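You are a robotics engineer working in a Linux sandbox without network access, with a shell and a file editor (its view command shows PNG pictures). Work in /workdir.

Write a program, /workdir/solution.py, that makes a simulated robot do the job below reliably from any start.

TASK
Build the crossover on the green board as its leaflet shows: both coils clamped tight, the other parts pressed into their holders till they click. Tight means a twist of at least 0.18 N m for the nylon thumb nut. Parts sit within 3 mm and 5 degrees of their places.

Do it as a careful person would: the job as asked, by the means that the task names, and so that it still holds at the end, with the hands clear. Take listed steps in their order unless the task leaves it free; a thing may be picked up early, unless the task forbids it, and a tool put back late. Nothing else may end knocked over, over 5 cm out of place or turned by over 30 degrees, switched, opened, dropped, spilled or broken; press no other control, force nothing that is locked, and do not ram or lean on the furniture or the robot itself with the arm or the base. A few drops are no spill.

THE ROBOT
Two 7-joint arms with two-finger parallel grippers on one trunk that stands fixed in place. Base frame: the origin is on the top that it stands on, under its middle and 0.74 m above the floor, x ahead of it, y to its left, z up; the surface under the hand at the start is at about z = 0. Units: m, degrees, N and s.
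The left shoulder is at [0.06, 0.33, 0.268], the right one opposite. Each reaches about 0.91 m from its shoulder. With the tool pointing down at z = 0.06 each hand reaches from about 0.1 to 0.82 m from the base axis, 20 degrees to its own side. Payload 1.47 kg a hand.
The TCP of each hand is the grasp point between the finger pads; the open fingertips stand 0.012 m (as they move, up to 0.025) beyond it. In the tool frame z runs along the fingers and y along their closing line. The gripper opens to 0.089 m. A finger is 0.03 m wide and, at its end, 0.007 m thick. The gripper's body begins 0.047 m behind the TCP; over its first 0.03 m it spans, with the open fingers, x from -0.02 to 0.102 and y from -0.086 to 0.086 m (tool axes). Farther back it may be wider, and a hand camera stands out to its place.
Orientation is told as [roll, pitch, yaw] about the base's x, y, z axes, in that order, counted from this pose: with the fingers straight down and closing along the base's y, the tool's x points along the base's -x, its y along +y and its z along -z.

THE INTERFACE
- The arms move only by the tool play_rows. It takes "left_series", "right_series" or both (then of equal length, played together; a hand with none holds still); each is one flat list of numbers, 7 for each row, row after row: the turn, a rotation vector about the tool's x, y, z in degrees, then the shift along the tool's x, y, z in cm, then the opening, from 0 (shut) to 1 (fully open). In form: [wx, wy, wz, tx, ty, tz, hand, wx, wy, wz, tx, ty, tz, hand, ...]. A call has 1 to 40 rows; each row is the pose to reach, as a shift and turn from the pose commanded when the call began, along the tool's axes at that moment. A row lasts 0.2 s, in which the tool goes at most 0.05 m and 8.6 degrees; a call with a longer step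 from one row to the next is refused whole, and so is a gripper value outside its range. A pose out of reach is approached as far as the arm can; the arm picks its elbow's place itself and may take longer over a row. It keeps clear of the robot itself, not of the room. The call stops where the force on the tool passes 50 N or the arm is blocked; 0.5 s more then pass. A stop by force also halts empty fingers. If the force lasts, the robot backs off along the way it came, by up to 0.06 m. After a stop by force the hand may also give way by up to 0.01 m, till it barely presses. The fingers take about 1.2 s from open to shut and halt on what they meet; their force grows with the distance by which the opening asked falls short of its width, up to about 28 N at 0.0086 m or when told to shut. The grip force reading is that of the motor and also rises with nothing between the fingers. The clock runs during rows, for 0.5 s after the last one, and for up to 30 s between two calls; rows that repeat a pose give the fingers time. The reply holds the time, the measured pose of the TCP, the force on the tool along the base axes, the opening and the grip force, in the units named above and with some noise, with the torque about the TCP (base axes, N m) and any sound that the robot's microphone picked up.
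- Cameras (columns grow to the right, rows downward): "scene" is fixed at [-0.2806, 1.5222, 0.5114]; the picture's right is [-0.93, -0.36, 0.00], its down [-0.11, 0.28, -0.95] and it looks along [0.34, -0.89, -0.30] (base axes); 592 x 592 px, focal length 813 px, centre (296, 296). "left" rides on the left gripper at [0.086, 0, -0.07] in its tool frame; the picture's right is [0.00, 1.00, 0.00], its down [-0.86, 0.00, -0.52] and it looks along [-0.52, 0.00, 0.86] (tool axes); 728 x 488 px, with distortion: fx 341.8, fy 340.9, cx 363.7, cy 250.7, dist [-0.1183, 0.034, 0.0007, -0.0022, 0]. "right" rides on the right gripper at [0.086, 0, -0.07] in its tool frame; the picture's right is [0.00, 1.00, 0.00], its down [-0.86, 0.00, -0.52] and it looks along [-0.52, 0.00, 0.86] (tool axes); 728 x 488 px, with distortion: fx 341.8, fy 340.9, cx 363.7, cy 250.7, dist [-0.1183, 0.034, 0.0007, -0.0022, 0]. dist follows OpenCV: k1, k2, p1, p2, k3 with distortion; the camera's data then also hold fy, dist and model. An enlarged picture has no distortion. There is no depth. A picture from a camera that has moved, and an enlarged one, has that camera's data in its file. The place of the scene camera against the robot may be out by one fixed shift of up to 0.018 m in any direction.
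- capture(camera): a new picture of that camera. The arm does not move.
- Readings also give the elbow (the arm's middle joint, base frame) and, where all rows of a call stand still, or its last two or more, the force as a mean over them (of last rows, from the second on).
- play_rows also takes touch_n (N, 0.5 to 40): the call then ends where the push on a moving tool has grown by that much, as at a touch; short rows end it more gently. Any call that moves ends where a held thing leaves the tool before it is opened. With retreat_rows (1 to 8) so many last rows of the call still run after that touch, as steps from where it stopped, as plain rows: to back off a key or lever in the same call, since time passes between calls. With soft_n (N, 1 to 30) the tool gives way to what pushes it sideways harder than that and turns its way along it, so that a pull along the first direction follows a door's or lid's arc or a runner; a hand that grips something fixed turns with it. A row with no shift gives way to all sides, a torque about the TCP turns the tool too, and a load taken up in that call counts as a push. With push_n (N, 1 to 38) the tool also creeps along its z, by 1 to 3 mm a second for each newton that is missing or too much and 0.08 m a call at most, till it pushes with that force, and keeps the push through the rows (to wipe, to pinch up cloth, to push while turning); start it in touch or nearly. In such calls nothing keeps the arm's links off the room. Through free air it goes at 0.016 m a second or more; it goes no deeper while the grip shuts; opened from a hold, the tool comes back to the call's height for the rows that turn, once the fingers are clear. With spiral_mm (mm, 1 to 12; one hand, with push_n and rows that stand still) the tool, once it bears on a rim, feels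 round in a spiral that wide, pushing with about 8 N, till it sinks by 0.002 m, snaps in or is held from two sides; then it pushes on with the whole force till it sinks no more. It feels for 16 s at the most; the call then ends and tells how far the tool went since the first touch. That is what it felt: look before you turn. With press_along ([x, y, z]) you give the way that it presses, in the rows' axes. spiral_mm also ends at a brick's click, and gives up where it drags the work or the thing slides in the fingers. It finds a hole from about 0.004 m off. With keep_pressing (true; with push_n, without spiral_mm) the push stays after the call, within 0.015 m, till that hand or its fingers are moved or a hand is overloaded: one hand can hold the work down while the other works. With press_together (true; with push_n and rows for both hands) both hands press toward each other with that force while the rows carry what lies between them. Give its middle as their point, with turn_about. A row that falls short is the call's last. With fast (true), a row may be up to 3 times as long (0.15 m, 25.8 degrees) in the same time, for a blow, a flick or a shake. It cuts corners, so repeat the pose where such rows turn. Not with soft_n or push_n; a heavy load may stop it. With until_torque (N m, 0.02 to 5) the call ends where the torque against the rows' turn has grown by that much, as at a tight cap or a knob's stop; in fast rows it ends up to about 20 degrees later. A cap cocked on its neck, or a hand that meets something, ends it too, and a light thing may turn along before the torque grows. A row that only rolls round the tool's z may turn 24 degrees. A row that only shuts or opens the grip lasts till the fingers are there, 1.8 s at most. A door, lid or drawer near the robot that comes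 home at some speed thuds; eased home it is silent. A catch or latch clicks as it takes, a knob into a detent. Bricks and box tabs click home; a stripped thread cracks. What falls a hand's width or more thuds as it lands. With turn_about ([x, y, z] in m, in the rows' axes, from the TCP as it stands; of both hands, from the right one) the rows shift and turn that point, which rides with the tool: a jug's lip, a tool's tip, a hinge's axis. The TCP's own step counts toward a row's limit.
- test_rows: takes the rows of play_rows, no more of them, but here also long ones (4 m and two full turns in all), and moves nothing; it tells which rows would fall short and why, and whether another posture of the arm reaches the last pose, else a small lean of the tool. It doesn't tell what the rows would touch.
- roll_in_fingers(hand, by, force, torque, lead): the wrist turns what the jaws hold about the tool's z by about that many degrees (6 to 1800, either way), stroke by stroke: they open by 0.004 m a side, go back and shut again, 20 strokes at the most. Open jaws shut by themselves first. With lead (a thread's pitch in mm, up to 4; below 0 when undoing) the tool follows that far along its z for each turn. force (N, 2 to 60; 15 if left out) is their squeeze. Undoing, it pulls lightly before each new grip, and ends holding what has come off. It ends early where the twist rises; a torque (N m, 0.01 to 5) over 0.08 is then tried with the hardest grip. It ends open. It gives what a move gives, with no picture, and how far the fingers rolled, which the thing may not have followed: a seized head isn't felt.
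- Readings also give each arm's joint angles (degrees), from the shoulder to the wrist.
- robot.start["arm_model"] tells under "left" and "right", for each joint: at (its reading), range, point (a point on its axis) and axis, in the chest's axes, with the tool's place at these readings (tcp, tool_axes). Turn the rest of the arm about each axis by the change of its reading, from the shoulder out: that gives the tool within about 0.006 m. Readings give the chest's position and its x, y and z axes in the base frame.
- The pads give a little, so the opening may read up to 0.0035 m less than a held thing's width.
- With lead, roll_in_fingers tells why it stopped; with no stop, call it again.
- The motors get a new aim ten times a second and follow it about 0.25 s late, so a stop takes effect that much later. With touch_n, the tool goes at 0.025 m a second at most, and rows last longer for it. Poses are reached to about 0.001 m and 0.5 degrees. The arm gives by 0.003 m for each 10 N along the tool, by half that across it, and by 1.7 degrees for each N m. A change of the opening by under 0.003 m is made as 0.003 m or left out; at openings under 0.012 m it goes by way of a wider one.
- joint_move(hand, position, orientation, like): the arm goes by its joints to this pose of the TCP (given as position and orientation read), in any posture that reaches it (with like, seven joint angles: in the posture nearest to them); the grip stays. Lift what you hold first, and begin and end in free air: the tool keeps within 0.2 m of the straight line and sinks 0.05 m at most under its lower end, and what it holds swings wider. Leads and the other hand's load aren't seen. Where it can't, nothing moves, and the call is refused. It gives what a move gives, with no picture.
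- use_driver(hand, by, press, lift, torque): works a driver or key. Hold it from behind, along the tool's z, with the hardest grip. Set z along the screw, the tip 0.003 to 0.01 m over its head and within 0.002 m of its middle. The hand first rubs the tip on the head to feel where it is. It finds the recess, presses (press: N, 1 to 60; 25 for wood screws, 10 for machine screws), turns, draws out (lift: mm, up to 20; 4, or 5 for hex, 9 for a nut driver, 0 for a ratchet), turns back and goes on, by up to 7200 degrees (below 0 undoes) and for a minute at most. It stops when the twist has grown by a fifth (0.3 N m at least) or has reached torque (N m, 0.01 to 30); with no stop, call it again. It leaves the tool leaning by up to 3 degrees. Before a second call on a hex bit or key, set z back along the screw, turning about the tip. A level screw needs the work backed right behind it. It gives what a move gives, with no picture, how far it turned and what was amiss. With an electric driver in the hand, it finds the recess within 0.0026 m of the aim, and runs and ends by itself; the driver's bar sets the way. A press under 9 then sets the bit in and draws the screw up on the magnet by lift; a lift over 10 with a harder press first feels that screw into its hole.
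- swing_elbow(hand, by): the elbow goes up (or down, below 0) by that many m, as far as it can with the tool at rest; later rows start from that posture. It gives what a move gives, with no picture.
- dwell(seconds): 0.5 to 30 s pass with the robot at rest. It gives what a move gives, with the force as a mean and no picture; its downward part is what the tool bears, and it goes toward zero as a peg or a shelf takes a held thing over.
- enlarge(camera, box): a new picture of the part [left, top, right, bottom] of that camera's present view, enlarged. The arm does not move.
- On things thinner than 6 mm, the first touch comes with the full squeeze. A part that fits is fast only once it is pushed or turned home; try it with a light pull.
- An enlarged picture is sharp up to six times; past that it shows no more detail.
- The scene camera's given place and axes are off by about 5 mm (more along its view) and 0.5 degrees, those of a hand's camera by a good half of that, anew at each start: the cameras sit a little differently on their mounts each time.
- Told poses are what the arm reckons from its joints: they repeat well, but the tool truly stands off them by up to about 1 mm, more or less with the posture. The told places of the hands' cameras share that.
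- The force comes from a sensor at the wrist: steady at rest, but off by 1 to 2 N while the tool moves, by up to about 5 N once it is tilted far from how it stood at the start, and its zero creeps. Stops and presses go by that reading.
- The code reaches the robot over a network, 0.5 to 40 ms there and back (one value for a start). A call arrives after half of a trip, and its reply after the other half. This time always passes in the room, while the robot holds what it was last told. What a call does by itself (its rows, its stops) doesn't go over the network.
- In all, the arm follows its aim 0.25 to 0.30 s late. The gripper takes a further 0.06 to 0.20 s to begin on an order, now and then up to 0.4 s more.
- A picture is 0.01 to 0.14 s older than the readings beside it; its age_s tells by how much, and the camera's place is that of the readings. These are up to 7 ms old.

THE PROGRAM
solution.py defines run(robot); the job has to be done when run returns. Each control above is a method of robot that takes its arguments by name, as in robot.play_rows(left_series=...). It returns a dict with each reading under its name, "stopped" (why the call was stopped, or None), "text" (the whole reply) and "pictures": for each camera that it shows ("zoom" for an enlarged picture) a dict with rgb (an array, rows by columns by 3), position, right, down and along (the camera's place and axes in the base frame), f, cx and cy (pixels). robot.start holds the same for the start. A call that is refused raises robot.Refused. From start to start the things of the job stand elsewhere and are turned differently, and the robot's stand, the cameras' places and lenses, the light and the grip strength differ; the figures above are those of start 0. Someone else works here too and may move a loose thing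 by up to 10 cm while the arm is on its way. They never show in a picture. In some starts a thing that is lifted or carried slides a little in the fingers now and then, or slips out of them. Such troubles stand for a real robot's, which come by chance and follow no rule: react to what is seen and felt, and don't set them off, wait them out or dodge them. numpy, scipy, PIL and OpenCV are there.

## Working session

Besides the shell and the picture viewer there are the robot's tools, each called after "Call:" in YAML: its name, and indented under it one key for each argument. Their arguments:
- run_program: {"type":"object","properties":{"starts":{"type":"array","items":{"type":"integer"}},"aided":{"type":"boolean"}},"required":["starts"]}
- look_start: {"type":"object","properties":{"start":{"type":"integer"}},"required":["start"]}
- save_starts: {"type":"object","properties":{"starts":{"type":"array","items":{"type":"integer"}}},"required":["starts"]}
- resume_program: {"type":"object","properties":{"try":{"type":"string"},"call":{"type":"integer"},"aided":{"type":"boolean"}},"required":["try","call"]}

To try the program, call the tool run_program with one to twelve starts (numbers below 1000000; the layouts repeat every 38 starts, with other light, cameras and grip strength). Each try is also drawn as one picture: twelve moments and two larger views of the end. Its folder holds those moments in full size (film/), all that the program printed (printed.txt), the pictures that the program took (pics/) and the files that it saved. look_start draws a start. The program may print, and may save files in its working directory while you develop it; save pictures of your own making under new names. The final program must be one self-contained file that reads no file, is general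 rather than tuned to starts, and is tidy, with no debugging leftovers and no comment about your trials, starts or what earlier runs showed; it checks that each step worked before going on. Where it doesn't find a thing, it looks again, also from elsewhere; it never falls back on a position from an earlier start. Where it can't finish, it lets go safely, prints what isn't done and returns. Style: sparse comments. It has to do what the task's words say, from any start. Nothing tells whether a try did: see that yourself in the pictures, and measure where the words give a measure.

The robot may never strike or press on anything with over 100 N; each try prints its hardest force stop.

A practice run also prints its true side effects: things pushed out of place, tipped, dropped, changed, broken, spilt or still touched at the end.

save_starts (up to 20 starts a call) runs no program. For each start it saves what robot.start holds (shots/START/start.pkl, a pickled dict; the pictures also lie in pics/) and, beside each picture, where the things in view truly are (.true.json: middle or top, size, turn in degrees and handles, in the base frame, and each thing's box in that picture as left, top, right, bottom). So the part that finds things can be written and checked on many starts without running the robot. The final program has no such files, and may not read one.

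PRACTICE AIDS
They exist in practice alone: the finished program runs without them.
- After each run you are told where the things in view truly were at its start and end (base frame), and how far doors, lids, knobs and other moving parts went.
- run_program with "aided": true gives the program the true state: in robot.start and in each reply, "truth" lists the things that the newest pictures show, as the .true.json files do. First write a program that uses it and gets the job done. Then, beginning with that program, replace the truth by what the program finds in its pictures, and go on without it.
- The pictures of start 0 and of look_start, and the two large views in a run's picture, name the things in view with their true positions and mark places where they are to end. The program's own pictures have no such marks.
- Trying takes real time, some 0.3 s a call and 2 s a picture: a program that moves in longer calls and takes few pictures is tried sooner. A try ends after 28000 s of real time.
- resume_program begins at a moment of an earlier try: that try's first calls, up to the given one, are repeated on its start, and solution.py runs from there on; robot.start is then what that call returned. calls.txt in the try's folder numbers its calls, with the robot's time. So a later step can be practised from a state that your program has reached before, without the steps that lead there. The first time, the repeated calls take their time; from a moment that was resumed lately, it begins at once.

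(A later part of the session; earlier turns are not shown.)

```bash
cd /workdir && cat src/c_vision.py
```

```text
# ---------------------------------------------------------------- pictures

MARGIN = 50
NEAR = np.ones((5, 5), np.uint8)
BEVEL = {'disc': 0.0001, 'box': 0.00023, 'can': 0.001}
HUB = (0.018, 0.018, 0.004)
TABLE, GREY, GREEN, BLUE, RED, ORANGE, YELLOW = range(7)
# Each hue as logarithms of red and blue over green, counted from the table's.
PALETTE = {
    TABLE: [(0, 0), (0.04, -0.08)],
    GREY: [(-0.14, 0.25)],
    GREEN: [(-0.38, 0.07), (-0.7, -0.08)],
    BLUE: [(-0.3, 0.62), (-0.55, 0.82)],
    RED: [(0.3, 0.17), (0.7, 0.03), (1.2, 0.08)],
    ORANGE: [(0.27, -0.22), (0.45, -0.6), (0.52, -1.1)],
    YELLOW: [(-0.08, -0.45), (0, -0.8), (0.08, -1.2)],
}


def sample(image, pixels):
    grid = np.float32(pixels).reshape(-1, pixels.shape[-2], 2)
    values = cv2.remap(image, grid, None, cv2.INTER_LINEAR if image.dtype == np.float32 else cv2.INTER_NEAREST)
    return values.reshape(pixels.shape[:-1] + image.shape[2:])


def grown(mask, pixels):
    brush = cv2.getStructuringElement(cv2.MORPH_ELLIPSE, (2 * abs(pixels) + 1,) * 2)
    return (cv2.dilate if pixels > 0 else cv2.erode)(np.uint8(mask), brush) > 0


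class View:
    """A picture from a hand's camera, without distortion."""

    def __init__(self, picture, arm, arms):
        self.arm, self.tool, rgb = arm, arm.tool, picture['rgb']
        self.focal = np.array([picture['f'], picture.get('fy', picture['f'])])
        self.centre = np.array([picture['cx'], picture['cy']])
        self.filled = np.ones(rgb.shape[:2], np.uint8)
        if 'dist' in picture:
            lens = np.vstack([np.c_[np.diag(self.focal), self.centre], Z])
            size = tuple(side + 2 * MARGIN for side in rgb.shape[1::-1])
            maps = cv2.initUndistortRectifyMap(lens, np.array(picture['dist']), None,
                                               lens + np.outer(X + Y, MARGIN * Z), size, cv2.CV_32FC1)
            rgb = cv2.remap(rgb, *maps, cv2.INTER_CUBIC, borderMode=cv2.BORDER_REPLICATE)
            self.filled, self.centre = cv2.remap(self.filled, *maps, cv2.INTER_NEAREST), self.centre + MARGIN
        self.values = cv2.GaussianBlur(np.float32(rgb) + 12, (0, 0), 0.8)
        self.tones = np.log(self.values)
        self.balls = [each.balls(each.joints[None], each.width) for each in arms]
        self.fixed, self.masks = TRUNK + arms[0].pedestal + arms[1].pedestal, {}

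    @property
    def camera(self):
        return self.tool @ self.arm.mount

    @property
    def eye(self):
        return self.camera[:3, 3]

    def project(self, points):
        local = placed(inverse(self.camera), points)
        return local[..., :2] / np.maximum(local[..., 2:], 0.01) * self.focal + self.centre

    def on_level(self, pixels, height):
        rays = np.insert((pixels - self.centre) / self.focal, 2, 1, -1) @ self.camera[:3, :3].T
        return self.eye + rays * (height - self.eye[2]) / np.minimum(rays[..., 2:], -0.01)

    def cover(self, solids):
        mask = np.zeros_like(self.filled)
        for solid in solids:
            points = placed(solid.pose, corners(solid))
            points = points[(points - self.eye) @ self.camera[:3, 2] > 0.02]
            if len(points) > 2:
                cv2.fillConvexPoly(mask, cv2.convexHull(np.int32(self.project(points) * 8)), 1, shift=3)
        return mask > 0

    @cached_property
    def shown(self):
        """Where the picture is not taken up by the robot."""
        mask = self.filled & ~self.cover(self.fixed)
        for middles, radii in self.balls:
            depths = (middles[0] - self.eye) @ self.camera[:3, 2]
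            for pixel, radius, depth in zip(self.project(middles[0]), radii, depths):
                if depth > radius + 0.02:
                    cv2.circle(mask, np.int32(pixel), int(self.focal[0] * (radius + 2 * MM) / depth), 0, -1)
        return mask

    @cached_property
    def steps(self):
        """Gradients of the tones, with their angles doubled so that both ways across an edge count alike."""
        level = cv2.dilate(self.values, NEAR) + cv2.erode(self.values, NEAR)
        right, down = (cv2.Sobel(self.values, -1, *order, scale=1 / 4) / level for order in ((1, 0), (0, 1)))
        return np.dstack([(right ** 2 - down ** 2).mean(2), 2 * (right * down).mean(2)])

    @cached_property
    def steepness(self):
        return np.sqrt(cv2.magnitude(self.steps[..., 0], self.steps[..., 1]))

    @cached_property
    def edges(self):
        """A pyramid of the edges, in which weak and strong ones peak alike."""
        peaks = cv2.dilate(self.steepness, NEAR)
        levels = [self.steps / (peaks[..., None] ** 2 + 0.018 ** 2)]
        while len(levels) < 5:
            levels.append(cv2.pyrDown(levels[-1]))
        return levels

    @cached_property
    def chroma(self):
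        return self.tones[..., ::2] - self.tones[..., 1:2]

    @cached_property
    def hues(self):
        hues, colours = zip(*[(hue, colour) for hue, colours in PALETTE.items() for colour in colours])
        red, blue = cv2.split(self.chroma - self.arm.table_chroma)
        return np.uint8(hues)[np.argmin([(red - r) ** 2 + (blue - b) ** 2 for r, b in colours], 0)]

    @cached_property
    def light(self):
        """Brightness, counted from that of the table nearby."""
        bright, table = self.tones.max(2), np.float32(self.hues == TABLE) + 1e-3
        sums = [cv2.GaussianBlur(cv2.resize(image, None, fx=1 / 8, fy=1 / 8, interpolation=cv2.INTER_AREA), (0, 0), 4)
                for image in (bright * table, table)]
        return bright - cv2.resize(sums[0] / sums[1], bright.shape[::-1])


# ---------------------------------------------------------------- fitting shapes to edges

def ring(radius, height, count=48):
    angles = np.linspace(0, 2 * np.pi, count + 1)
    return np.c_[radius * np.cos(angles), radius * np.sin(angles), np.full(count + 1, height)]


def corners(solid):
    if solid.round:
        return np.vstack([ring(solid.round, side * solid.half[2], 24) for side in (1, -1)])
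    return np.array(list(product((1, -1), repeat=3))) * solid.half


def pieces(line):
    return np.stack([line[:-1], line[1:]], 1)


def straight(start, end, pitch):
    return pieces(np.linspace(start, end, int(np.linalg.norm(end - start) / pitch) + 4)[1:-1])


def outline(solid, eye, pitch=0.002):
    """The edges of a solid that face the eye, in short pieces."""
    eye, half, lines = placed(inverse(solid.pose), eye), solid.half, []
    if solid.round:
        for side in (1, -1):
            arcs = pieces(ring(solid.round, side * half[2], int(2 * np.pi * solid.round / pitch) + 8))
            lines.append(arcs[(side * eye[2] > half[2]) | (arcs.mean(1)[:, :2] @ eye[:2] > solid.round ** 2)])
            swing = side * np.arccos(solid.round / max(np.hypot(*eye[:2]), solid.round))
            foot = solid.round * heading(np.degrees(np.arctan2(eye[1], eye[0]) + swing))
            lines.append(straight(foot - half * Z, foot + half * Z, pitch)[:None if swing else 0])
    else:
        for axis, *sides in product(range(3), (1, -1), (1, -1)):
            outward, way = np.roll((0, *sides), axis), np.roll(X, axis)
            if (outward * eye > half).any():
                lines.append(straight((outward - way) * half, (outward + way) * half, pitch))
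    return placed(solid.pose, np.vstack(lines))


def polygon(*points):
    return np.vstack([np.linspace(start, end, 4)[:-1] for start, end in zip(points, points[1:])] + [points[-1]]) * MM


def fittings(kind):
    """Outlines of the holes and metal pieces on a part, each with the normal of its face."""
    length, depth, height = np.array(kind.size) / 2
    if kind.shape == 'disc':
        holes = [(ring(0.0028 if kind is NUT else 0.0033, side * height, 12), side * Z) for side in (1, -1)]
        return holes + [(ring(HUB[0] / 2, -height, 24), -Z)] * (kind is NUT)
    if kind.shape == 'can':
        return [(ring(length - 0.0025, height, 32), Z)]
    contact = polygon((0, 3, 2), (0, 3, 6), (0, -3, 6), (0, -3, 2))
    lines = [(contact + (side * length, 0, -height), side * X) for side in (1, -1)]
    for x in (0.006, -0.006) if kind is PLUG else ():
        hole = polygon((-2.75, 0, 0), (2.75, 0, 0), (2.75, 0, 5.5), (-2.75, 0, 5.5), (-2.75, 0, 0))
        lines += [(hole + (x, depth, 0), Y), (ring(0.0026, height + 0.0003, 10) + x * X, Z)]
    return lines


def lettering(kind):
    """Points in the band of print on a part, each with the normal of its face."""
    length, depth, height = kind.size
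    if kind.shape == 'can':
        return [(normal * length / 2 + (0.16 * height + z) * Z, normal) for normal in ring(1, 0, 40) for z in (MM, -MM)]
    spots = product((1, -1), np.arange(-0.3 * length, 0.3 * length, 0.0015), (MM, -MM)) if kind is not PLUG else ()
    return [((x, side * depth / 2, 0.23 * height + z), side * Y) for side, x, z in spots]


def part_edges(kind, matrix, eye, plain):
    """The edges of a part that face the eye; when plain, without the marks that tell which way round it is."""
    local, size = placed(inverse(matrix), eye), np.array(kind.size)
    if kind is NUT:
        edges = outline(block(shift(HUB[2] / 2 * Z), size - (0.001, 0.001, HUB[2]), True), local)
    else:
        edges = outline(block(np.eye(4), size - 2 * BEVEL[kind.shape] * (Z if kind.shape == 'can' else 1), kind.shape != 'box'), local)
    if kind.shape == 'can':
        near = (np.abs(edges[..., 2] * np.sign(local[2]) - size[2] / 2 + BEVEL['can']) < 1e-6).all(1) & (abs(local[2]) > size[2] / 2)
        edges[near] *= 1 + 2 * BEVEL['can'] * np.array((-1, -1, 1)) / size
    if not plain or kind.shape == 'disc':
        edges = np.vstack([edges] + [pieces(line) for line, normal in fittings(kind) if unit(local - line[0]) @ normal > 0.2])
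    return placed(matrix, edges)


def alike(kind):
    """Turns that change which way round a part is, and leave its outline as it is."""
    return [np.eye(4), turn(180 * Y), turn(180 * Z), turn(180 * X)][:4 if kind is PLUG else 2]


def mark_evidence(view, kind, matrix):
    """Counts the print and fittings that show where this pose has them, less those that are missing."""
    marks = lettering(kind) + [(point, normal) for line, normal in fittings(kind) for point in line]
    points, normals = (np.array(column) for column in zip(*marks))
    facing = (unit(placed(inverse(matrix), view.eye) - points) * normals).sum(1)
    pixels = view.project(placed(matrix, points))
    scale = view.focal[0] * MM / np.linalg.norm(view.eye - matrix[:3, 3])
    near = pixels + scale / 4 * COMPASS[::2, None]
    weights = np.clip(2 * facing - 0.5, 0, 1) * sample(view.filled, pixels)
    seen, shine = np.clip(sample(view.steepness, near).max(0) / 0.04 - 1, -0.5, 1), 0
    if kind.shape == 'can':
        red, top = view.tones[..., 0], normals[:, 2] > 0
        crest = np.linalg.norm(sample(view.edges[0], near), axis=2).max(0)
        seen[top], weights[top] = np.clip(5 * crest[top] - 3, -1, seen[top]), weights[top] * (facing[top] > 0.6)
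        disc = sample(red, view.project(placed(matrix, points[top] * (0.5, 0.5, 1)))).mean()
        sleeve = np.median(sample(red, pixels[~top & (facing > facing[~top].max() - 0.5)]))
        shine = 12 * np.clip((disc - sleeve) / 0.3 - 1, -1, 1) * np.interp(facing[-1], (0.1, 0.3, 0.6, 0.7), (0, 1, 1, 0))
    return (seen @ weights * min(scale / 2, 1) + shine) * min(scale / 2, 1)


def directed(views, kind, matrix, bias=0):
    """Of the poses that look alike in shape, the one that the marks bear out, and by how much."""
    if kind.shape == 'disc':
        return matrix, np.inf
    evidence = [sum(mark_evidence(view, kind, matrix @ flip) for view in views) for flip in alike(kind)]
    evidence[0] += bias
    best, second = np.argsort(evidence)[:-3:-1]
    return matrix @ alike(kind)[best], evidence[best] - evidence[second]


def rims(board, margin=0.0):
    solids = []
    for kind, _, place in STEPS:
        if kind.shape != 'disc':
            rim, height = 2 * (RIM_WIDTH[kind.shape] + margin), RIM_HEIGHT[kind.shape]
            size = (kind.size[1] + rim, kind.size[0] + rim, height)
            solids.append(block(board @ shift(place + height / 2 * Z), size, kind.shape == 'can'))
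    return solids


def board_edges(board, eye):
    sheet = block(board, (*np.multiply(BOARD_HALF, 2), 0))
    mouths = [block(solid.pose @ shift(solid.half * Z), solid.half * (2, 2, 0), solid.round > 0) for solid in rims(board, -0.003)]
    tops = [outline(solid, placed(solid.pose, Z), 0.004) for solid in [sheet] + mouths]
    return np.vstack(tops + [outline(solid, eye, 0.004) for solid in rims(board)])


def evolve(merit, size, count, rounds):
    """The offset, in standard deviations, at which a merit is greatest."""
    random, mean, root = np.random.default_rng(0), np.zeros(size), np.eye(size)
    for number in range(rounds):
        tries = mean + random.normal(size=(count * (1 if number else 3), size)) @ root.T
        best = tries[np.argsort(-merit(tries, root))[:count // 8]]
        root = np.linalg.cholesky((best - mean).T @ (best - mean) / len(best) + 1e-8 * np.eye(size))
        mean = best.mean(0)
    return mean


def align(sights, spread, caution=0.003, count=160, rounds=16):
    """Small moves that lay edges onto those in the pictures, and how well they then lie.

    A sight is a view, the edges' pieces and the frames in which they may move. For each frame the
    spread gives how far, as three shifts and three turns.
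    """
    spread, fits = np.ravel(spread), []
    for view, edges, frames in sights:
        points, ends = edges.mean(1), view.project(edges)
        pixels, (right, down) = view.project(points), (ends[:, 1] - ends[:, 0]).T
        moves = [np.broadcast_to(axis, points.shape) if shifts else np.cross(np.radians(axis), points - matrix[:3, 3])
                 for matrix in frames for shifts in (True, False) for axis in matrix[:3, :3].T]
        slopes = [(view.project(points + 1e-3 * far * move) - pixels) * 1e3 for far, move in zip(spread, moves) if far]
        facing = np.c_[down ** 2 - right ** 2, -2 * right * down] / (np.hypot(right, down)[:, None] + 1e-6)
        if len(edges):
            fits.append((view, np.float32(pixels), np.float32(slopes).reshape(len(slopes), -1), np.float32(facing)))
    length = sum(np.linalg.norm(facing, axis=1).sum() for *_, facing in fits) + 1e-6

    def agreement(tries, root):
        total = np.zeros(len(tries))
        for view, pixels, slopes, facing in fits:
            level = int(np.clip(np.log2(np.sqrt(((root.T @ slopes) ** 2).sum(0).mean()) + 1e-6), 0, 4))
            moved = pixels + (np.float32(tries) @ slopes).reshape(len(tries), -1, 2)
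            total += sample(view.edges[level], moved / 2 ** level).reshape(len(tries), -1) @ facing.ravel() * 1.6 ** level
        return total / length

    size = np.count_nonzero(spread)
    best = evolve(lambda tries, root: agreement(tries, root) - caution * (tries ** 2).sum(1), size, count, rounds)
    offsets = np.zeros(len(spread))
    offsets[spread > 0] = best * spread[spread > 0]
    return [shift(row[:3]) @ turn(row[3:]) for row in offsets.reshape(-1, 6)], agreement(best[None], np.zeros((size, size)))[0]


def in_sight(view, edges, solids=()):
    return edges[sample(view.shown & ~view.cover(solids), view.project(edges.mean(1))) > 0]


# ---------------------------------------------------------------- finding things

def ground(xs, ys, pitch):
    return np.dstack(np.meshgrid(np.arange(*xs, pitch), np.arange(*ys, pitch), 0, indexing='ij'))


def readings(views, image, points):
    """What each view's image holds at some points; NaN where it does not show them."""
    values = []
    for view in views:
        pixels = view.project(points)
        value = np.float32(sample(image(view), pixels))
        value[sample(view.shown, pixels) == 0] = np.nan
        values.append(value)
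    return np.array(values)


def share(values):
    """Mean over the views that show a point."""
    return np.nansum(values, 0) / np.maximum(np.isfinite(values).sum(0), 1)


def table_chroma(views):
    colours = readings(views, lambda view: view.chroma, ground((0.1, 0.45), (-0.35, 0.35), 0.01)).reshape(-1, 2)
    middle = np.nanmedian(colours, 0)
    return np.median(colours[np.linalg.norm(colours - middle, axis=1) < 0.1], 0)


def on_table(far, swing):
    return far, far, 0, 0, 0, swing


def fit_board(views, board, spread, solids=()):
    (move,), quality = align([(view, in_sight(view, board_edges(board, view.eye), solids), [board]) for view in views], spread, 0)
    return board @ move, quality


def find_board(views):
    cells = ground((0, 0.7), (-0.7, 0.7), 0.005) + BOARD_TOP * Z
    green = share(readings(views, lambda view: np.uint8(view.hues == GREEN), cells)) > 0.3
    count, labels, stats, _ = cv2.connectedComponentsWithStats(np.uint8(grown(grown(green, 3), -3)))
    if count < 2:
        return None
    patch = cells[labels == 1 + stats[1:, cv2.CC_STAT_AREA].argmax()]
    middle, (first, second), yaw = cv2.minAreaRect(np.float32(patch[:, :2]))
    guesses = [shift((*middle, BOARD_TOP)) @ turn((yaw + 90 * (first > second) + half) * Z) for half in (0, 180)]
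    board, quality = max((fit_board(views, guess, on_table(0.008, 3)) for guess in guesses), key=lambda fit: fit[1])
    return board if quality > 0.15 else None


def calibrate(arm, views, board):
    """Finds how the camera sits on its mount from views of the board; returns where they show the board."""
    for part in (1, 0.4):
        sights = [(view, in_sight(view, board_edges(board, view.eye)), [board, view.camera]) for view in views]
        (move, slip), _ = align(sights, part * np.array([on_table(0.003, 0.5), (0.002,) * 3 + (0.3,) * 3]), 0, 240, 26)
        board, arm.mount = board @ move, arm.mount @ inverse(slip)
    return board


def find_leaflet(views, board):
    """The frame at the middle of the leaflet's foot, if it stands behind the board."""
    half, lean = LEAFLET_SIZE[0] / 2, turn(LEAFLET_LEAN * Y)
    border = np.array([(0, y, 0.012) for y in np.linspace(-half, half, 16)[1:-1]]
                      + [(0, y, z) for y in (0.012 - half, half - 0.012) for z in np.linspace(0.02, 0.12, 6)])
    beside = np.vstack([border[:14] * (1, 1, 0) - 0.012 * X, placed(lean, border[14:] * (1, 1.12, 1))])
    points = np.vstack([placed(lean, border), beside])
    guess = shift(board[:3, 3] * (1, 1, 0) + 0.2 * X)

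    def foot(offset):
        return guess @ shift((0.05 * offset[0], 0.1 * offset[1], 0)) @ turn(8 * offset[2] * Z)

    def merit(tries, _=None):
        hues = readings(views, lambda view: view.hues, np.array([placed(foot(offset), points) for offset in tries]))
        wanted = np.repeat([GREY, TABLE], len(border))
        return share(np.where(np.isnan(hues), np.nan, hues == wanted)).mean(1)

    best = evolve(merit, 3, 200, 10)
    return foot(best) if merit([best])[0] > 0.75 else None


def resting(kind):
    """Ways in which a part can rest on the table, leaving out those that look alike."""
    return [shift(reach_along(kind, rest, Z) * Z) @ rest for rest in (turn(90 * X), np.eye(4), turn(90 * Y))[:2 + (kind.shape == 'box')]]


def coloured(view, colour):
    """Where a view has the colour of a kind of part."""
    if colour not in view.masks:
        hues, light = view.hues, view.light
        if colour == 'white':
            mask = (hues == GREY) & (light > 0.1)
        elif colour == 'black':
            mask = (hues == GREY) & (light < 0.1) | (light < -1)
        elif colour == 'coil':
            mask = (hues == GREY) | (hues == ORANGE) | (light < -1)
        else:
            mask = hues == {'green': GREEN, 'blue': BLUE, 'red': RED, 'orange': ORANGE, 'yellow': YELLOW}[colour]
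        view.masks[colour] = np.uint8(grown(grown(mask, 2), -2))
    return view.masks[colour]


COMPASS = ring(1, 0, 16)[:-1, :2]


def guesses(view, kind, solids):
    """Poses that would explain the blots of a part's colour in a view, each with its misfit."""
    mask = grown(grown(coloured(view, kind.colour) & view.shown & ~view.cover(solids), -1), 1)
    shape, found = corners(solid_of(kind, np.eye(4))), []
    for contour in cv2.findContours(np.uint8(mask), cv2.RETR_EXTERNAL, cv2.CHAIN_APPROX_SIMPLE)[0]:
        extent = (contour[:, 0] @ COMPASS.T).max(0) + 0.5
        middle = extent @ COMPASS / 8
        place = view.on_level(middle, 0.01)
        scale = view.focal[0] / ((place - view.eye) @ view.camera[:3, 2])
        if scale < 400 or not 0.5 < 2 * (extent - COMPASS @ middle).max() / scale / np.linalg.norm(kind.size) < 1.4:
            continue
        for rest in resting(kind):
            place = view.on_level(middle, rest[2, 3]) * (1, 1, 0)
            poses = shift(place) @ HALF_TURN @ rest
            errors = extent - (view.project(shape @ poses[:, :3, :3].transpose(0, 2, 1) + poses[:, None, :3, 3]) @ COMPASS.T).max(1)
            misfits = (errors - errors @ COMPASS @ COMPASS.T / 8).std(1) / scale + np.abs(errors.mean(1)) / scale / 2
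            if misfits.min() < 0.004:
                found.append((misfits.min(), poses[misfits.argmin()]))
    return found


HALF_TURN = np.array([turn(yaw * Z) for yaw in range(0, 180, 6)])


def colour_match(view, kind, matrix):
    """How much of the part's colour there is inside its outline, and how much table around it."""
    inside = view.project(placed(matrix, np.array(list(product((-0.3, -0.1, 0.1, 0.3), repeat=3))) * kind.size))
    border = view.project(placed(matrix, corners(solid_of(kind, np.eye(4))))) - inside.mean(0)
    around = inside.mean(0) + 1.35 * (border @ COMPASS.T).max(0)[:, None] * COMPASS
    mask = coloured(view, kind.colour)
    return (sample(mask, inside).mean() - sample(mask & view.shown, around).mean(),
            (sample(view.hues, around) == TABLE).mean())


def shows(view, kind, matrix, solids=()):
    pixels = view.project(placed(matrix, corners(solid_of(kind, np.eye(4)))))
    return sample(view.shown & ~view.cover(solids), pixels).mean() > 0.7


def fit_part(views, kind, matrix, spread, tool=None):
    """A part's pose near the given one, and how well the views bear it out. With a tool, the spread is in its axes."""
    def refine(matrix, part):
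        pivot = pose(np.eye(3) if tool is None else tool[:3, :3], matrix[:3, 3])
        sights = [(view, part_edges(kind, matrix, view.eye, tool is None), [pivot]) for view in views]
        if tool is None:
            sights = [(view, in_sight(view, edges), frames) for view, edges, frames in sights]
        (move,), quality = align(sights, part * np.array(spread), count=32 * np.count_nonzero(spread), rounds=12)
        return pivot @ move @ inverse(pivot) @ matrix, quality

    return max(refine(matrix, 0.3), refine(refine(matrix, 1)[0], 0.3), key=lambda fit: fit[1])


def fit_resting(views, kind, matrix):
    swings = kind.shape == 'box' or abs(matrix[2, 2]) < 0.5
    matrix, quality = fit_part(views, kind, matrix, on_table(0.004, 8 * swings))
    return matrix, quality, *np.mean([colour_match(view, kind, matrix) for view in views], 0)


def fit_held(view, kind, matrix, tool):
    """A held part's pose; it is taken to have turned, or to have moved along the line of sight, only on good evidence."""
    moved, quality = fit_part([view], kind, matrix, (0.004, 0.001, 0.004, 0, 0, 0), tool)
    turned, better = fit_part([view], kind, matrix, (0.004, 0.001, 0.004, 3, 6, 3), tool)
    turned = nearest_alike(kind, turned, matrix)
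    if better > quality + 0.03 and np.linalg.norm(rotation_of(inverse(matrix) @ turned)) > 3.5:
        moved, quality = turned, better
    ray, stiffness = unit(moved[:3, 3] - view.eye), np.array((1, 1, 0.15))
    back = (ray * stiffness) @ (matrix - moved)[:3, 3] / ((ray * stiffness) @ ray + 0.4)
    return shift(ray * back) @ moved, quality


def nearest_on_ray(eye, point, other_eye, other_point):
    ways = np.column_stack([point - eye, other_eye - other_point])
    return eye + ways[:, 0] * np.linalg.lstsq(ways, other_eye - eye, rcond=None)[0][0]
```

```bash
cd /workdir && cat src/d_motion.py src/e_plan.py
```

```text
# ---------------------------------------------------------------- moving without collisions

Way = namedtuple('Way', 'cost arm joints hover goal')
HOVER = 0.085
LEAST_GAP = 0.0015
TRANSIT_GAP = 0.02
JOINT_SWEEP = (0.7, 0.7, 0.4, 0.5, 0.3, 0.3, 0.12)


def board_solids(board):
    studs = [block(board @ shift(place), (0.006, 0.006, 2 * (kind.size[2] + STUD_OVER_COIL)), True)
             for kind, _, place in STEPS if kind in (LARGE_COIL, SMALL_COIL)]
    return [block(board @ shift(-BOARD_TOP / 2 * Z), (0.201, 0.291, BOARD_TOP))] + rims(board) + studs


def leaflet_solids(foot):
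    return [block(foot @ turn(LEAFLET_LEAN * Y) @ shift((0.003, 0, 0.149)), (0.016, 0.43, 0.31)),
            block(foot @ shift((0.14, 0, 0.08)), (0.12, 0.42, 0.16))]


class Mover:
    def __init__(self, robot):
        self.robot = robot
        self.arms = [Arm(name, robot.start) for name in ('left', 'right')]
        self.things, self.scenery, self.barred, self.board = [], [], [], None
        self.floor = SURVEY_FLOOR
        self.random = np.random.default_rng(0)

    def other(self, arm):
        return self.arms[arm is self.arms[0]]

    def solids(self, skip=None):
        loads = [arm.load for arm in self.arms]
        solids = TRUNK + self.arms[0].pedestal + self.arms[1].pedestal + self.scenery
        solids += [solid_of(thing.kind, thing.pose) for thing in self.things if thing not in (skip, *loads)]
        return solids + (board_solids(self.board) if self.board is not None else [])

    def gaps(self, arm, joints, width, skip=None, neighbour=None):
        """Least distance of the arm from anything around it, and from the table."""
        middles, radii = arm.balls(joints, width)
        upper, wrist, other = arm.UPPER_ARM, arm.WRIST, self.other(arm)
        others, other_radii = neighbour or other.balls(other.rest[None], OPEN)
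        big, others_big = radii > 0.004, other_radii > 0.004
        other_radii = other_radii + np.where(other_radii > 0.044, 0.03, 0.01)
        lowest = (middles[..., 2] - radii).min(initial=1)
        solids = [solid for solid in self.solids(skip) if solid.pose[2, 3] + np.linalg.norm(solid.half) > lowest - 0.04]
        gaps = [(distances(middles[:, upper:], solids).min(2) - radii[upper:]).min(1),
                ball_gaps(middles[:, wrist:], radii[wrist:], middles[:, :upper], radii[:upper] + 0.016),
                ball_gaps(middles[:, big], radii[big], others[:, others_big], other_radii[others_big])]
        return np.min(gaps, 0), (middles[..., 2] - radii)[:, wrist:].min(1) - self.floor

    def hand_gaps(self, goals, width, skip):
        hand = hand_balls(width)
        middles = hand[:, :3] @ goals[:, :3, :3].transpose(0, 2, 1) + goals[:, None, :3, 3]
        return (distances(middles, self.solids(skip)).min(2) - hand[:, 3]).min(1)

    def ways(self, arm, goals, width, back=HOVER, skip=None, neighbour=None, straight=False):
        """For each goal, the best way to come to it from a hover pose; None where there is none."""
        goals, ways = np.array(goals), [None] * len(goals)
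        away = unit((0 if straight else Z) - goals[:, :3, 2]) * back
        allowed = self.hand_gaps(goals, width, skip) > LEAST_GAP
        for barred in [goal for owner, goal in self.barred if owner is arm]:
            allowed &= np.abs((goals - barred) * (1, 1, 1, 60)).max((1, 2)) > 0.2
        if not allowed.any():
            return ways
        joints, index = arm.postures(goals[allowed])
        index, cost = np.flatnonzero(allowed)[index], arm.awkwardness(joints)
        load, arm.load = arm.load, None
        for part in (0, 0.15, 0.4, 0.65, 1) if back else (1,):
            if not len(index):
                break
            stops = goals[index]
            stops[:, :3, 3] += away[index] * part
            joints, reached = arm.follow(stops, joints, 4 if part else 1)
            gap, height = self.gaps(arm, joints, width, skip or load, neighbour)
            cost += 20 * np.maximum(0.012 - gap, 0)
            keep = reached & (gap > LEAST_GAP) & (height > 0.5 * MM)
            for k in np.flatnonzero(keep & (part > 0.5)):
                i, total = index[k], cost[k] + 0.15 * np.abs(joints[k] - arm.joints).max() + 3 * (1 - part)
                if not ways[i] or total < ways[i].cost:
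                    ways[i] = Way(total, arm, joints[k], stops[k], goals[i])
            joints, index, cost = joints[keep], index[keep], cost[keep]
        arm.load = load
        return ways

    def best_way(self, *arguments, **options):
        return min(filter(None, self.ways(*arguments, **options)), key=lambda way: way.cost, default=None)

    def passable(self, arm, start, end, neighbour):
        sweep = (np.abs(end - start) * JOINT_SWEEP).max()
        parts = np.linspace(0, 1, int(sweep / 0.02) + 3)
        path = start + parts[:, None] * (end - start)
        places = arm.forward(path)[0][:, :3, 3]
        line = places[0] + parts[:, None] * (places[-1] - places[0])
        if np.linalg.norm(places - line, axis=1).max() > 0.17 or places[:, 2].min() < line[:, 2].min() - 0.04:
            return False
        gap = np.minimum(*self.gaps(arm, path, arm.width, neighbour=neighbour))
        near_ends = np.minimum(gap[0] + 0.1 * sweep * parts, gap[-1] + 0.1 * sweep * (1 - parts)) - 3 * MM
        return (gap >= np.minimum(near_ends, TRANSIT_GAP)).all()

    def waypoints(self, arm, start, end, neighbour):
        """Clear postures near both ends and between them."""
        along, raised, astray = self.random.random((3, 240, 1))
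        vias = start + np.clip(1.6 * along - 0.3, 0, 1) * (end - start)
        vias[:, 1:6] += raised * (arm.rest - vias)[:, 1:6] * np.sin(np.pi * along)
        vias += self.random.normal(0, 0.5, vias.shape) * astray
        gap = np.minimum(*self.gaps(arm, vias, arm.width, None, neighbour))
        return vias[arm.in_range(vias) & (gap > 1.3 * TRANSIT_GAP) & (np.abs(np.sin(vias[:, 5])) > 0.2)][:90]

    def route(self, arm, end, detour):
        """Postures that lead to the given one along clear, straight lines of the joints."""
        other = self.other(arm)
        neighbour = other.balls(other.joints[None], other.width)
        if not detour and self.passable(arm, arm.joints, end, neighbour):
            return [end]
        nodes = np.vstack([arm.joints, end, self.waypoints(arm, arm.joints, end, neighbour)])
        lengths = np.linalg.norm((nodes - nodes[:, None]) * JOINT_SWEEP, axis=2) + 0.25
        lengths[0, 1] = lengths[1, 0] = 0
        clear = set()
        for _ in range(400):
            onward, path = dijkstra(lengths, indices=1, return_predecessors=True)[1], [0]
            if onward[0] < 0:
                break
            while path[-1] != 1:
                path.append(onward[path[-1]])
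            for a, b in sorted(set(zip(path, path[1:])) - clear, key=min):
                if not self.passable(arm, nodes[a], nodes[b], neighbour):
                    lengths[a, b] = lengths[b, a] = 0
                    break
                clear.add((a, b))
            else:
                return [*nodes[path[1:-1]], end]
        raise NoWay(f'no clear route for the {arm.name} arm')

    def call(self, control, **arguments):
        try:
            reply = getattr(self.robot, control)(**arguments)
        except self.robot.Refused as refusal:
            raise NoWay(f'{control} was refused: {refusal}') from None
        for arm in self.arms:
            arm.read(reply)
        return reply

    def check_load(self, arm):
        if arm.load and arm.width < min(arm.load.kind.size) / 2:
            thing, arm.load = arm.load, None
            thing.pose, thing.lost = arm.tool @ inverse(arm.hold), True
            raise Trouble(f'the {thing.kind.name} slipped out of the {arm.name} hand')

    def travel(self, arm, joints, goal):
        for attempt in range(3):
            try:
                for via in self.route(arm, joints, detour=attempt > 0):
                    self.swing(arm, via, goal if via is joints else None)
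                return
            except NoWay:
                if attempt == 2:
                    raise

    def swing(self, arm, joints, goal=None):
        """One line of the joints, taken in halves where the robot will not take it whole."""
        tool = arm.forward(joints[None])[0][0] if goal is None else goal
        try:
            reply = self.call('joint_move', hand=arm.name, position=tool[:3, 3].tolist(),
                              orientation=to_angles(tool), like=np.degrees(joints).tolist())
        except NoWay:
            whole = np.abs(joints - arm.joints).max()
            if whole < 0.35:
                raise
            self.swing(arm, (arm.joints + joints) / 2)
            if np.abs(joints - arm.joints).max() > 0.8 * whole:
                raise
            return self.swing(arm, joints, goal)
        arm.aim = arm.tool if reply['stopped'] else tool
        if reply['stopped']:
            self.grip(arm, arm.opening)
            raise Trouble(f'the {arm.name} arm was stopped: {reply["stopped"]}')
        self.check_load(arm)

    def park(self, arm):
        if np.abs(arm.joints - arm.rest).max() > 0.15:
            self.travel(arm, arm.rest, arm.rest_pose)

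    def hover(self, way):
        if not self.other(way.arm).load:
            self.park(self.other(way.arm))
        try:
            self.travel(way.arm, way.joints, way.hover)
        except NoWay:
            self.barred.append((way.arm, way.goal))
            raise

    def rows(self, arm, goal, step, pause=0):
        change = inverse(arm.aim) @ goal
        spin, way = rotation_of(change), change[:3, 3]
        count = int(np.clip(np.ceil(max(np.linalg.norm(way) / step, np.linalg.norm(spin) / 8)), 1, 40 - pause))
        parts = np.minimum(np.arange(1, count + pause + 1) / count, 1)
        return {arm.name + '_series': [float(value) for part in parts
                                       for value in (*spin * part, *way * 100 * part, arm.opening / OPEN)]}

    def reaches(self, arm, goal):
        return 'short' not in self.robot.test_rows(**self.rows(arm, goal, 0.02))['text']

    def move(self, arm, goal, step=0.04, pause=0, **feel):
        reply = self.call('play_rows', **self.rows(arm, goal, step, pause), **feel)
        arm.aim = arm.tool if reply['stopped'] or 'push_n' in feel else goal
        self.check_load(arm)
        return reply

    def press(self, arm, force, pause=5, **feel):
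        return self.move(arm, arm.aim, pause=pause, push_n=force, press_along=(-arm.aim[2, :3]).tolist(), **feel)

    def move_freely(self, arm, goal):
        reply = self.move(arm, goal)
        if reply['stopped'] or np.linalg.norm((arm.tool - goal)[:3, 3]) > 4 * MM:
            if arm.load:
                self.grip(arm, arm.opening)
            raise Trouble(f'the {arm.name} hand fell short: {reply["stopped"]}')

    def grip(self, arm, opening):
        arm.opening = min(opening, OPEN)
        self.move(arm, arm.aim)


# ---------------------------------------------------------------- choosing grasps

Pick = namedtuple('Pick', 'way hold')
PLAY = 0.014
TABLE_GAP = 0.0015
EXCHANGE_GAP = 0.003
EXCHANGE_PLACES = [(0.28, 0, 0.21), (0.24, 0, 0.25), (0.3, 0, 0.34)]


def seat_pose(board, step):
    return board @ frame(Y, Z, np.add(step.place, step.kind.size[2] / 2 * Z))


def spins(kind):
    """Turns about its own axis that leave a part as it is."""
    return [turn(yaw * Z) for yaw in (range(0, 360, 20) if kind.shape != 'box' else [0])]


def nearest_alike(kind, matrix, other):
    """Of the poses in which a part looks the same, the one that is nearest to another."""
    if kind.shape == 'box':
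        return matrix
    axis = matrix[:3, 2] * (np.sign(matrix[:3, 2] @ other[:3, 2]) if kind.shape == 'disc' else 1)
    if axis @ other[:3, 2] < 0:
        return matrix
    return pose((onto(other[:3, 2], axis) @ other)[:3, :3], matrix[:3, 3])


def top_holds(kind, lean, height=0.0):
    """Holds from above for seating a part, with the fingertips at least this far over its foot."""
    least = {'disc': 0.002 if kind is NUT else 0.005, 'box': 0.009, 'can': 0.016}[kind.shape]
    tips = max(least, height) - kind.size[2] / 2 + FINGER_HALF * np.sin(np.radians(lean))
    return [frame(side * X, -Z, tips * Z) @ turn(angle * Y) @ shift(-fingertip(kind.size[1]) * Z)
            for side in ((1, -1) if kind.shape == 'box' else (1,)) for angle in {lean, -lean}]


def is_long(kind):
    """Whether a finger of one hand fits between the other's fingers on the part's ends."""
    return kind.size[0] > 2 * FINGER_HALF + 0.01


def side_hold(kind, face):
    """Hold on the ends of a lying part that leaves its top free for the other hand."""
    length, depth, height = kind.size
    covered = height / 2 + 0.008 if is_long(kind) else height / 2 + (0.003 if kind.shape == 'can' else -0.002)
    tcp = face * (fingertip(length) + TABLE_GAP - depth / 2) * Y + (covered - height / 2 - FINGER_HALF) * Z
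    return frame(-Z, -face * Y, tcp)


def held_from_above(kind, hold):
    """Whether a part can be seated as it is held, without the fingers meeting the rim."""
    tips = placed(hold, [(side * FINGER_HALF, 0, fingertip(kind.size[1])) for side in (1, -1)])[:, 2] + kind.size[2] / 2
    return (hold[2, 2] < (-0.998 if kind is NUT else -0.96) and abs(hold[1, 1]) > 0.95 and abs(hold[0, 3]) < 0.01
            and tips.min() > RIM_HEIGHT.get(kind.shape, -0.001) + 0.001 and tips.mean() < kind.size[2] - 0.005)


def plain_hold(kind, hold):
    """The same hold on a round part, told so that it closes along y from above and along x from the side."""
    if kind.shape == 'disc' and hold[2, 2] > 0:
        hold = turn(180 * X) @ hold
    if kind.shape == 'box' or abs(hold[2, 1]) > 0.5:
        return hold
    closing = np.degrees(np.arctan2(hold[1, 1], hold[0, 1]))
    wanted = -90 if hold[2, 2] < -0.9 else 180 * round(closing / 180)
    return turn((wanted - closing) * Z) @ hold


def squared(kind, matrix, closing, width):
    """A part's pose once the fingers have shut on it to this width; None if the width does not fit it."""
    if abs(2 * reach_along(kind, matrix, closing) - width - MM) < 3.5 * MM:
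        return matrix
    for axis in np.argsort(-np.abs(closing @ matrix[:3, :3]))[:2]:
        along = matrix[:3, axis] * np.sign(closing @ matrix[:3, axis])
        if abs(kind.size[axis] - width - MM) < 3.5 * MM and along @ closing > 0.5:
            return pose((onto(along, closing) @ matrix)[:3, :3], matrix[:3, 3])
    return None


def settled(kind, matrix, floor):
    """A pose laid flat on the face that is nearest to facing down."""
    up = np.argmax(np.abs(matrix[2, :3]))
    if kind.shape != 'box':
        axis = matrix[:3, 2] * (np.sign(matrix[2, 2]) if kind.shape == 'disc' and up == 2 else 1)
        level = unit(axis * (1, 1, 0))
        flat = frame(X, Z * np.sign(axis[2]), 0) if up == 2 else frame(np.cross(Z, level), level, 0)
    else:
        rising = matrix[:3, up] * np.sign(matrix[2, up])
        flat = onto(rising, Z) @ matrix
    return pose(flat[:3, :3], (*matrix[:2, 3], floor + reach_along(kind, flat, Z)))


def taker_holds(kind, hold, lean):
    """Holds from above that keep clear of the fingers that have the part now."""
    if abs(hold[0, 1]) < 0.95 or hold[2, 0] > -0.9 or kind.shape == 'disc':
        return []
    tip = fingertip(kind.size[0])
    edge = placed(hold, [(-FINGER_HALF, 0, tip), (-FINGER_HALF, 0, tip - kind.size[1] - 0.015)])
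    height = 0 if is_long(kind) else edge[:, 2].max() + kind.size[2] / 2 + EXCHANGE_GAP
    holds = top_holds(kind, lean, height) if height < kind.size[2] - 0.007 else []
    return holds + [turn(180 * Z) @ hold for hold in holds if kind.shape == 'can']


def loose_grasp(thing, yaw, tilt, offset):
    """A tool pose that closes on a part in a level direction, tilted about it and set off to the side."""
    closing = heading(yaw)
    across = np.cross(Z, closing)
    tool = frame(across, -Z, 0) @ turn(tilt * Y)
    lean = np.sign(tilt) or 1
    corner = (-lean * FINGER_HALF, 0, fingertip(2 * reach_along(thing.kind, thing.pose, closing)))
    foot = thing.pose[:3, 3] + (TABLE_GAP - reach_along(thing.kind, thing.pose, Z)) * Z
    return shift(foot + across * (offset - lean * FINGER_HALF * (1 - abs(tilt) / 45)) - placed(tool, corner)) @ tool


def loose_grasps(thing):
    """Grasps that only serve to move a part, the plainest first, each with how poor it is."""
    level = next(axis for axis in thing.pose[:3, :3].T if abs(axis[2]) < 0.6)
    square = np.degrees(np.arctan2(level[1], level[0]))
    stands_round = thing.kind.shape != 'box' and abs(thing.pose[2, 2]) > 0.8
    rated = []
    for yaw, tilt, offset in product(range(0, 360, 10), (0, 15, -15, 30, -28, 45, 62), (0, 0.005, -0.005, 0.009, -0.009)):
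        skew = 0 if stands_round else abs((yaw + 45) % 90 - 45)
        if not (skew and tilt and offset):
            rated.append((skew / 12 + abs(tilt) / 25 + abs(offset) * 120, loose_grasp(thing, square + yaw, tilt, offset)))
    return sorted(rated, key=lambda pair: pair[0])


def resting_poses(kind, hold):
    """Ways to lay a held part on the table from which it can be taken on to its place."""
    poses = [turn(angle * X) for angle in ((0, 180) if kind.shape == 'disc' else (90, -90, 0))]
    return [rest for rest in poses if abs((rest @ hold)[2, 1]) < 0.3 and (rest @ hold)[2, 2] < -0.35]


class Planner(Mover):
    lean = 0

    def seating(self, arm, hold, step):
        seat = seat_pose(self.board, step)
        goals = [seat @ spin @ hold for spin in spins(step.kind)]
        return self.best_way(arm, goals, step.kind.size[1] + 0.008, straight=True)

    def seaters(self, step):
        """The holds with which each arm can seat the step's part, and how awkward that is."""
        for self.lean in (0, 13):
            ways = [(self.seating(arm, hold, step), hold) for arm in self.arms for hold in top_holds(step.kind, self.lean)]
            seaters = [Pick(way, hold) for way, hold in ways if way]
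            if seaters:
                return seaters
        raise Stuck(f'neither hand reaches {step.label}')

    def onward_picks(self, thing, poses, seaters):
        """For each pose of a part, the best pick that needs no stop on the table afterwards."""
        kind, best = thing.kind, [None] * len(poses)
        upright = poses[0][2, 2] > 0.98
        face = np.sign(poses[0][2, 1])
        if upright:
            options = [(way.arm, way.cost, spin, hold) for way, hold in seaters for spin in spins(kind)]
        elif abs(poses[0][2, 1]) > 0.98 and kind.shape != 'disc':
            options = [(self.other(way.arm), way.cost, np.eye(4), side_hold(kind, face)) for way, _ in seaters]
        else:
            return best
        for arm in self.arms:
            mine = [(i, *option[1:]) for i in range(len(poses)) for option in options if option[0] is arm]
            if not mine:
                continue
            goals = [poses[i] @ spin @ hold for i, _, spin, hold in mine]
            ways = self.ways(arm, goals, kind.size[upright * 1] + PLAY, skip=thing)
            for way, (i, later, _, hold) in zip(ways, mine):
                if way and (best[i] is None or way.cost + later < best[i].way.cost):
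                    best[i] = Pick(way._replace(cost=way.cost + later), hold)
        return best

    def laying(self, arm, thing, hold, seaters):
        """A way to lay a held part on the table so that it can be taken on from there."""
        kind, width = thing.kind, grip_width(thing.kind, hold)
        hand = hand_balls(width)[:16]
        for spot, rest in product(self.free_spots(thing), resting_poses(kind, hold)):
            tool = rest @ hold
            height = max(reach_along(kind, rest, Z), TABLE_GAP - (placed(tool, hand[:, :3])[:, 2] - hand[:, 3]).min())
            turns = [shift(spot) @ turn(yaw * Z) for yaw in range(0, 360, 30)]
            ways = self.ways(arm, [turned @ shift(height * Z) @ tool for turned in turns], width + PLAY, skip=thing)
            lying = shift(reach_along(kind, rest, Z) * Z) @ (np.eye(4) if kind.shape == 'disc' else rest)
            pairs = [(way, turned @ lying) for way, turned in zip(ways, turns) if way]
            if kind.shape == 'disc':
                pairs = sorted(pairs, key=lambda pair: pair[0].cost)[:1]
            if pairs and not seaters:
                return pairs[0][0]
            picks = self.onward_picks(thing, [lies for _, lies in pairs], seaters) if pairs else []
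            rated = [(way.cost + pick.way.cost, way) for (way, _), pick in zip(pairs, picks) if pick]
            if rated:
                return min(rated, key=lambda pair: pair[0])[1]
        return None

    def free_spots(self, thing):
        spots = self.bare_table()
        room = distances(spots, self.solids(thing)).min(1) - np.linalg.norm(thing.kind.size) / 2
        awkward = sum(np.maximum(np.abs(np.linalg.norm(spots - arm.base, axis=1) - 0.45) - 0.17, 0) for arm in self.arms)
        merit = np.minimum(room, 0.05) - 0.3 * awkward
        chosen = []
        for i in np.argsort(-merit):
            if room[i] > 0.015 and all(np.linalg.norm(spots[i] - spot) > 0.07 for spot in chosen):
                chosen.append(spots[i])
        return chosen[:8]

    def relay_pick(self, thing, seaters):
        """A pick after which the part can be laid down where it is easier to take."""
        picks, tried = [], 0
        for poor, grasp in loose_grasps(thing) + [(np.inf, None)]:
            while picks and picks[0].way.cost < poor + 0.8:
                pick, tried = picks.pop(0), tried + 1
                if self.laying(pick.way.arm, thing, pick.hold, seaters):
                    return pick
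            if grasp is None or tried > 15:
                return None
            hold = plain_hold(thing.kind, inverse(thing.pose) @ grasp)
            if not resting_poses(thing.kind, hold):
                continue
            width = grip_width(thing.kind, hold) + PLAY
            ways = [self.ways(arm, [grasp], width, skip=thing)[0] for arm in self.arms if width < OPEN]
            picks += [Pick(way._replace(cost=way.cost + poor), hold) for way in ways if way]
            picks.sort(key=lambda pick: pick.way.cost)

    def regrasp(self, thing, planned, hold):
        """The planned grasp on the part as it is seen now; None if it lies otherwise than thought."""
        goal = nearest_alike(thing.kind, thing.pose, planned @ inverse(hold)) @ hold
        change = inverse(planned) @ goal
        return goal if np.linalg.norm(change[:3, 3]) < 0.02 and np.linalg.norm(rotation_of(change)) < 20 else None

    def can_descend(self, arm, goal, thing):
        joints, reached = arm.follow(goal[None], arm.joints[None], 10)
        gap, height = self.gaps(arm, joints, arm.opening, thing)
        return reached[0] and gap[0] > 0 and height[0] > 0 and self.reaches(arm, goal)

    def exchange(self, giver, holds):
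        """Ways for both arms to meet with the part upright between them."""
        taker, kind = self.other(giver), giver.load.kind
        for place in EXCHANGE_PLACES:
            parts = [shift(place) @ turn(yaw * Z) for yaw in range(0, 360, 15)]
            parts = [part for part in parts if (part @ giver.hold)[1, 2] * giver.side < -0.6]
            offers = self.ways(giver, [part @ giver.hold for part in parts], giver.width + PLAY, 0.06, straight=True)
            offers = [(way, part) for way, part in zip(offers, parts) if way]
            for offer, part in sorted(offers, key=lambda pair: pair[0].cost)[:3]:
                joints = giver.follow(offer.goal[None], offer.joints[None])[0]
                middles, radii = giver.balls(joints, giver.width)
                far = np.linalg.norm(middles[0] - place, axis=1) > 0.13
                for hold in holds:
                    back = kind.size[2] / 2 - hold[2, 3] + fingertip(kind.size[1]) + 0.03
                    take = self.ways(taker, [part @ hold], kind.size[1] + PLAY, back,
                                     neighbour=(middles[:, far], radii[far]), straight=True)[0]
                    if take:
                        return offer._replace(joints=joints[0], hover=offer.goal), Pick(take, hold)
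        raise Trouble('the hands find no place to meet')
```

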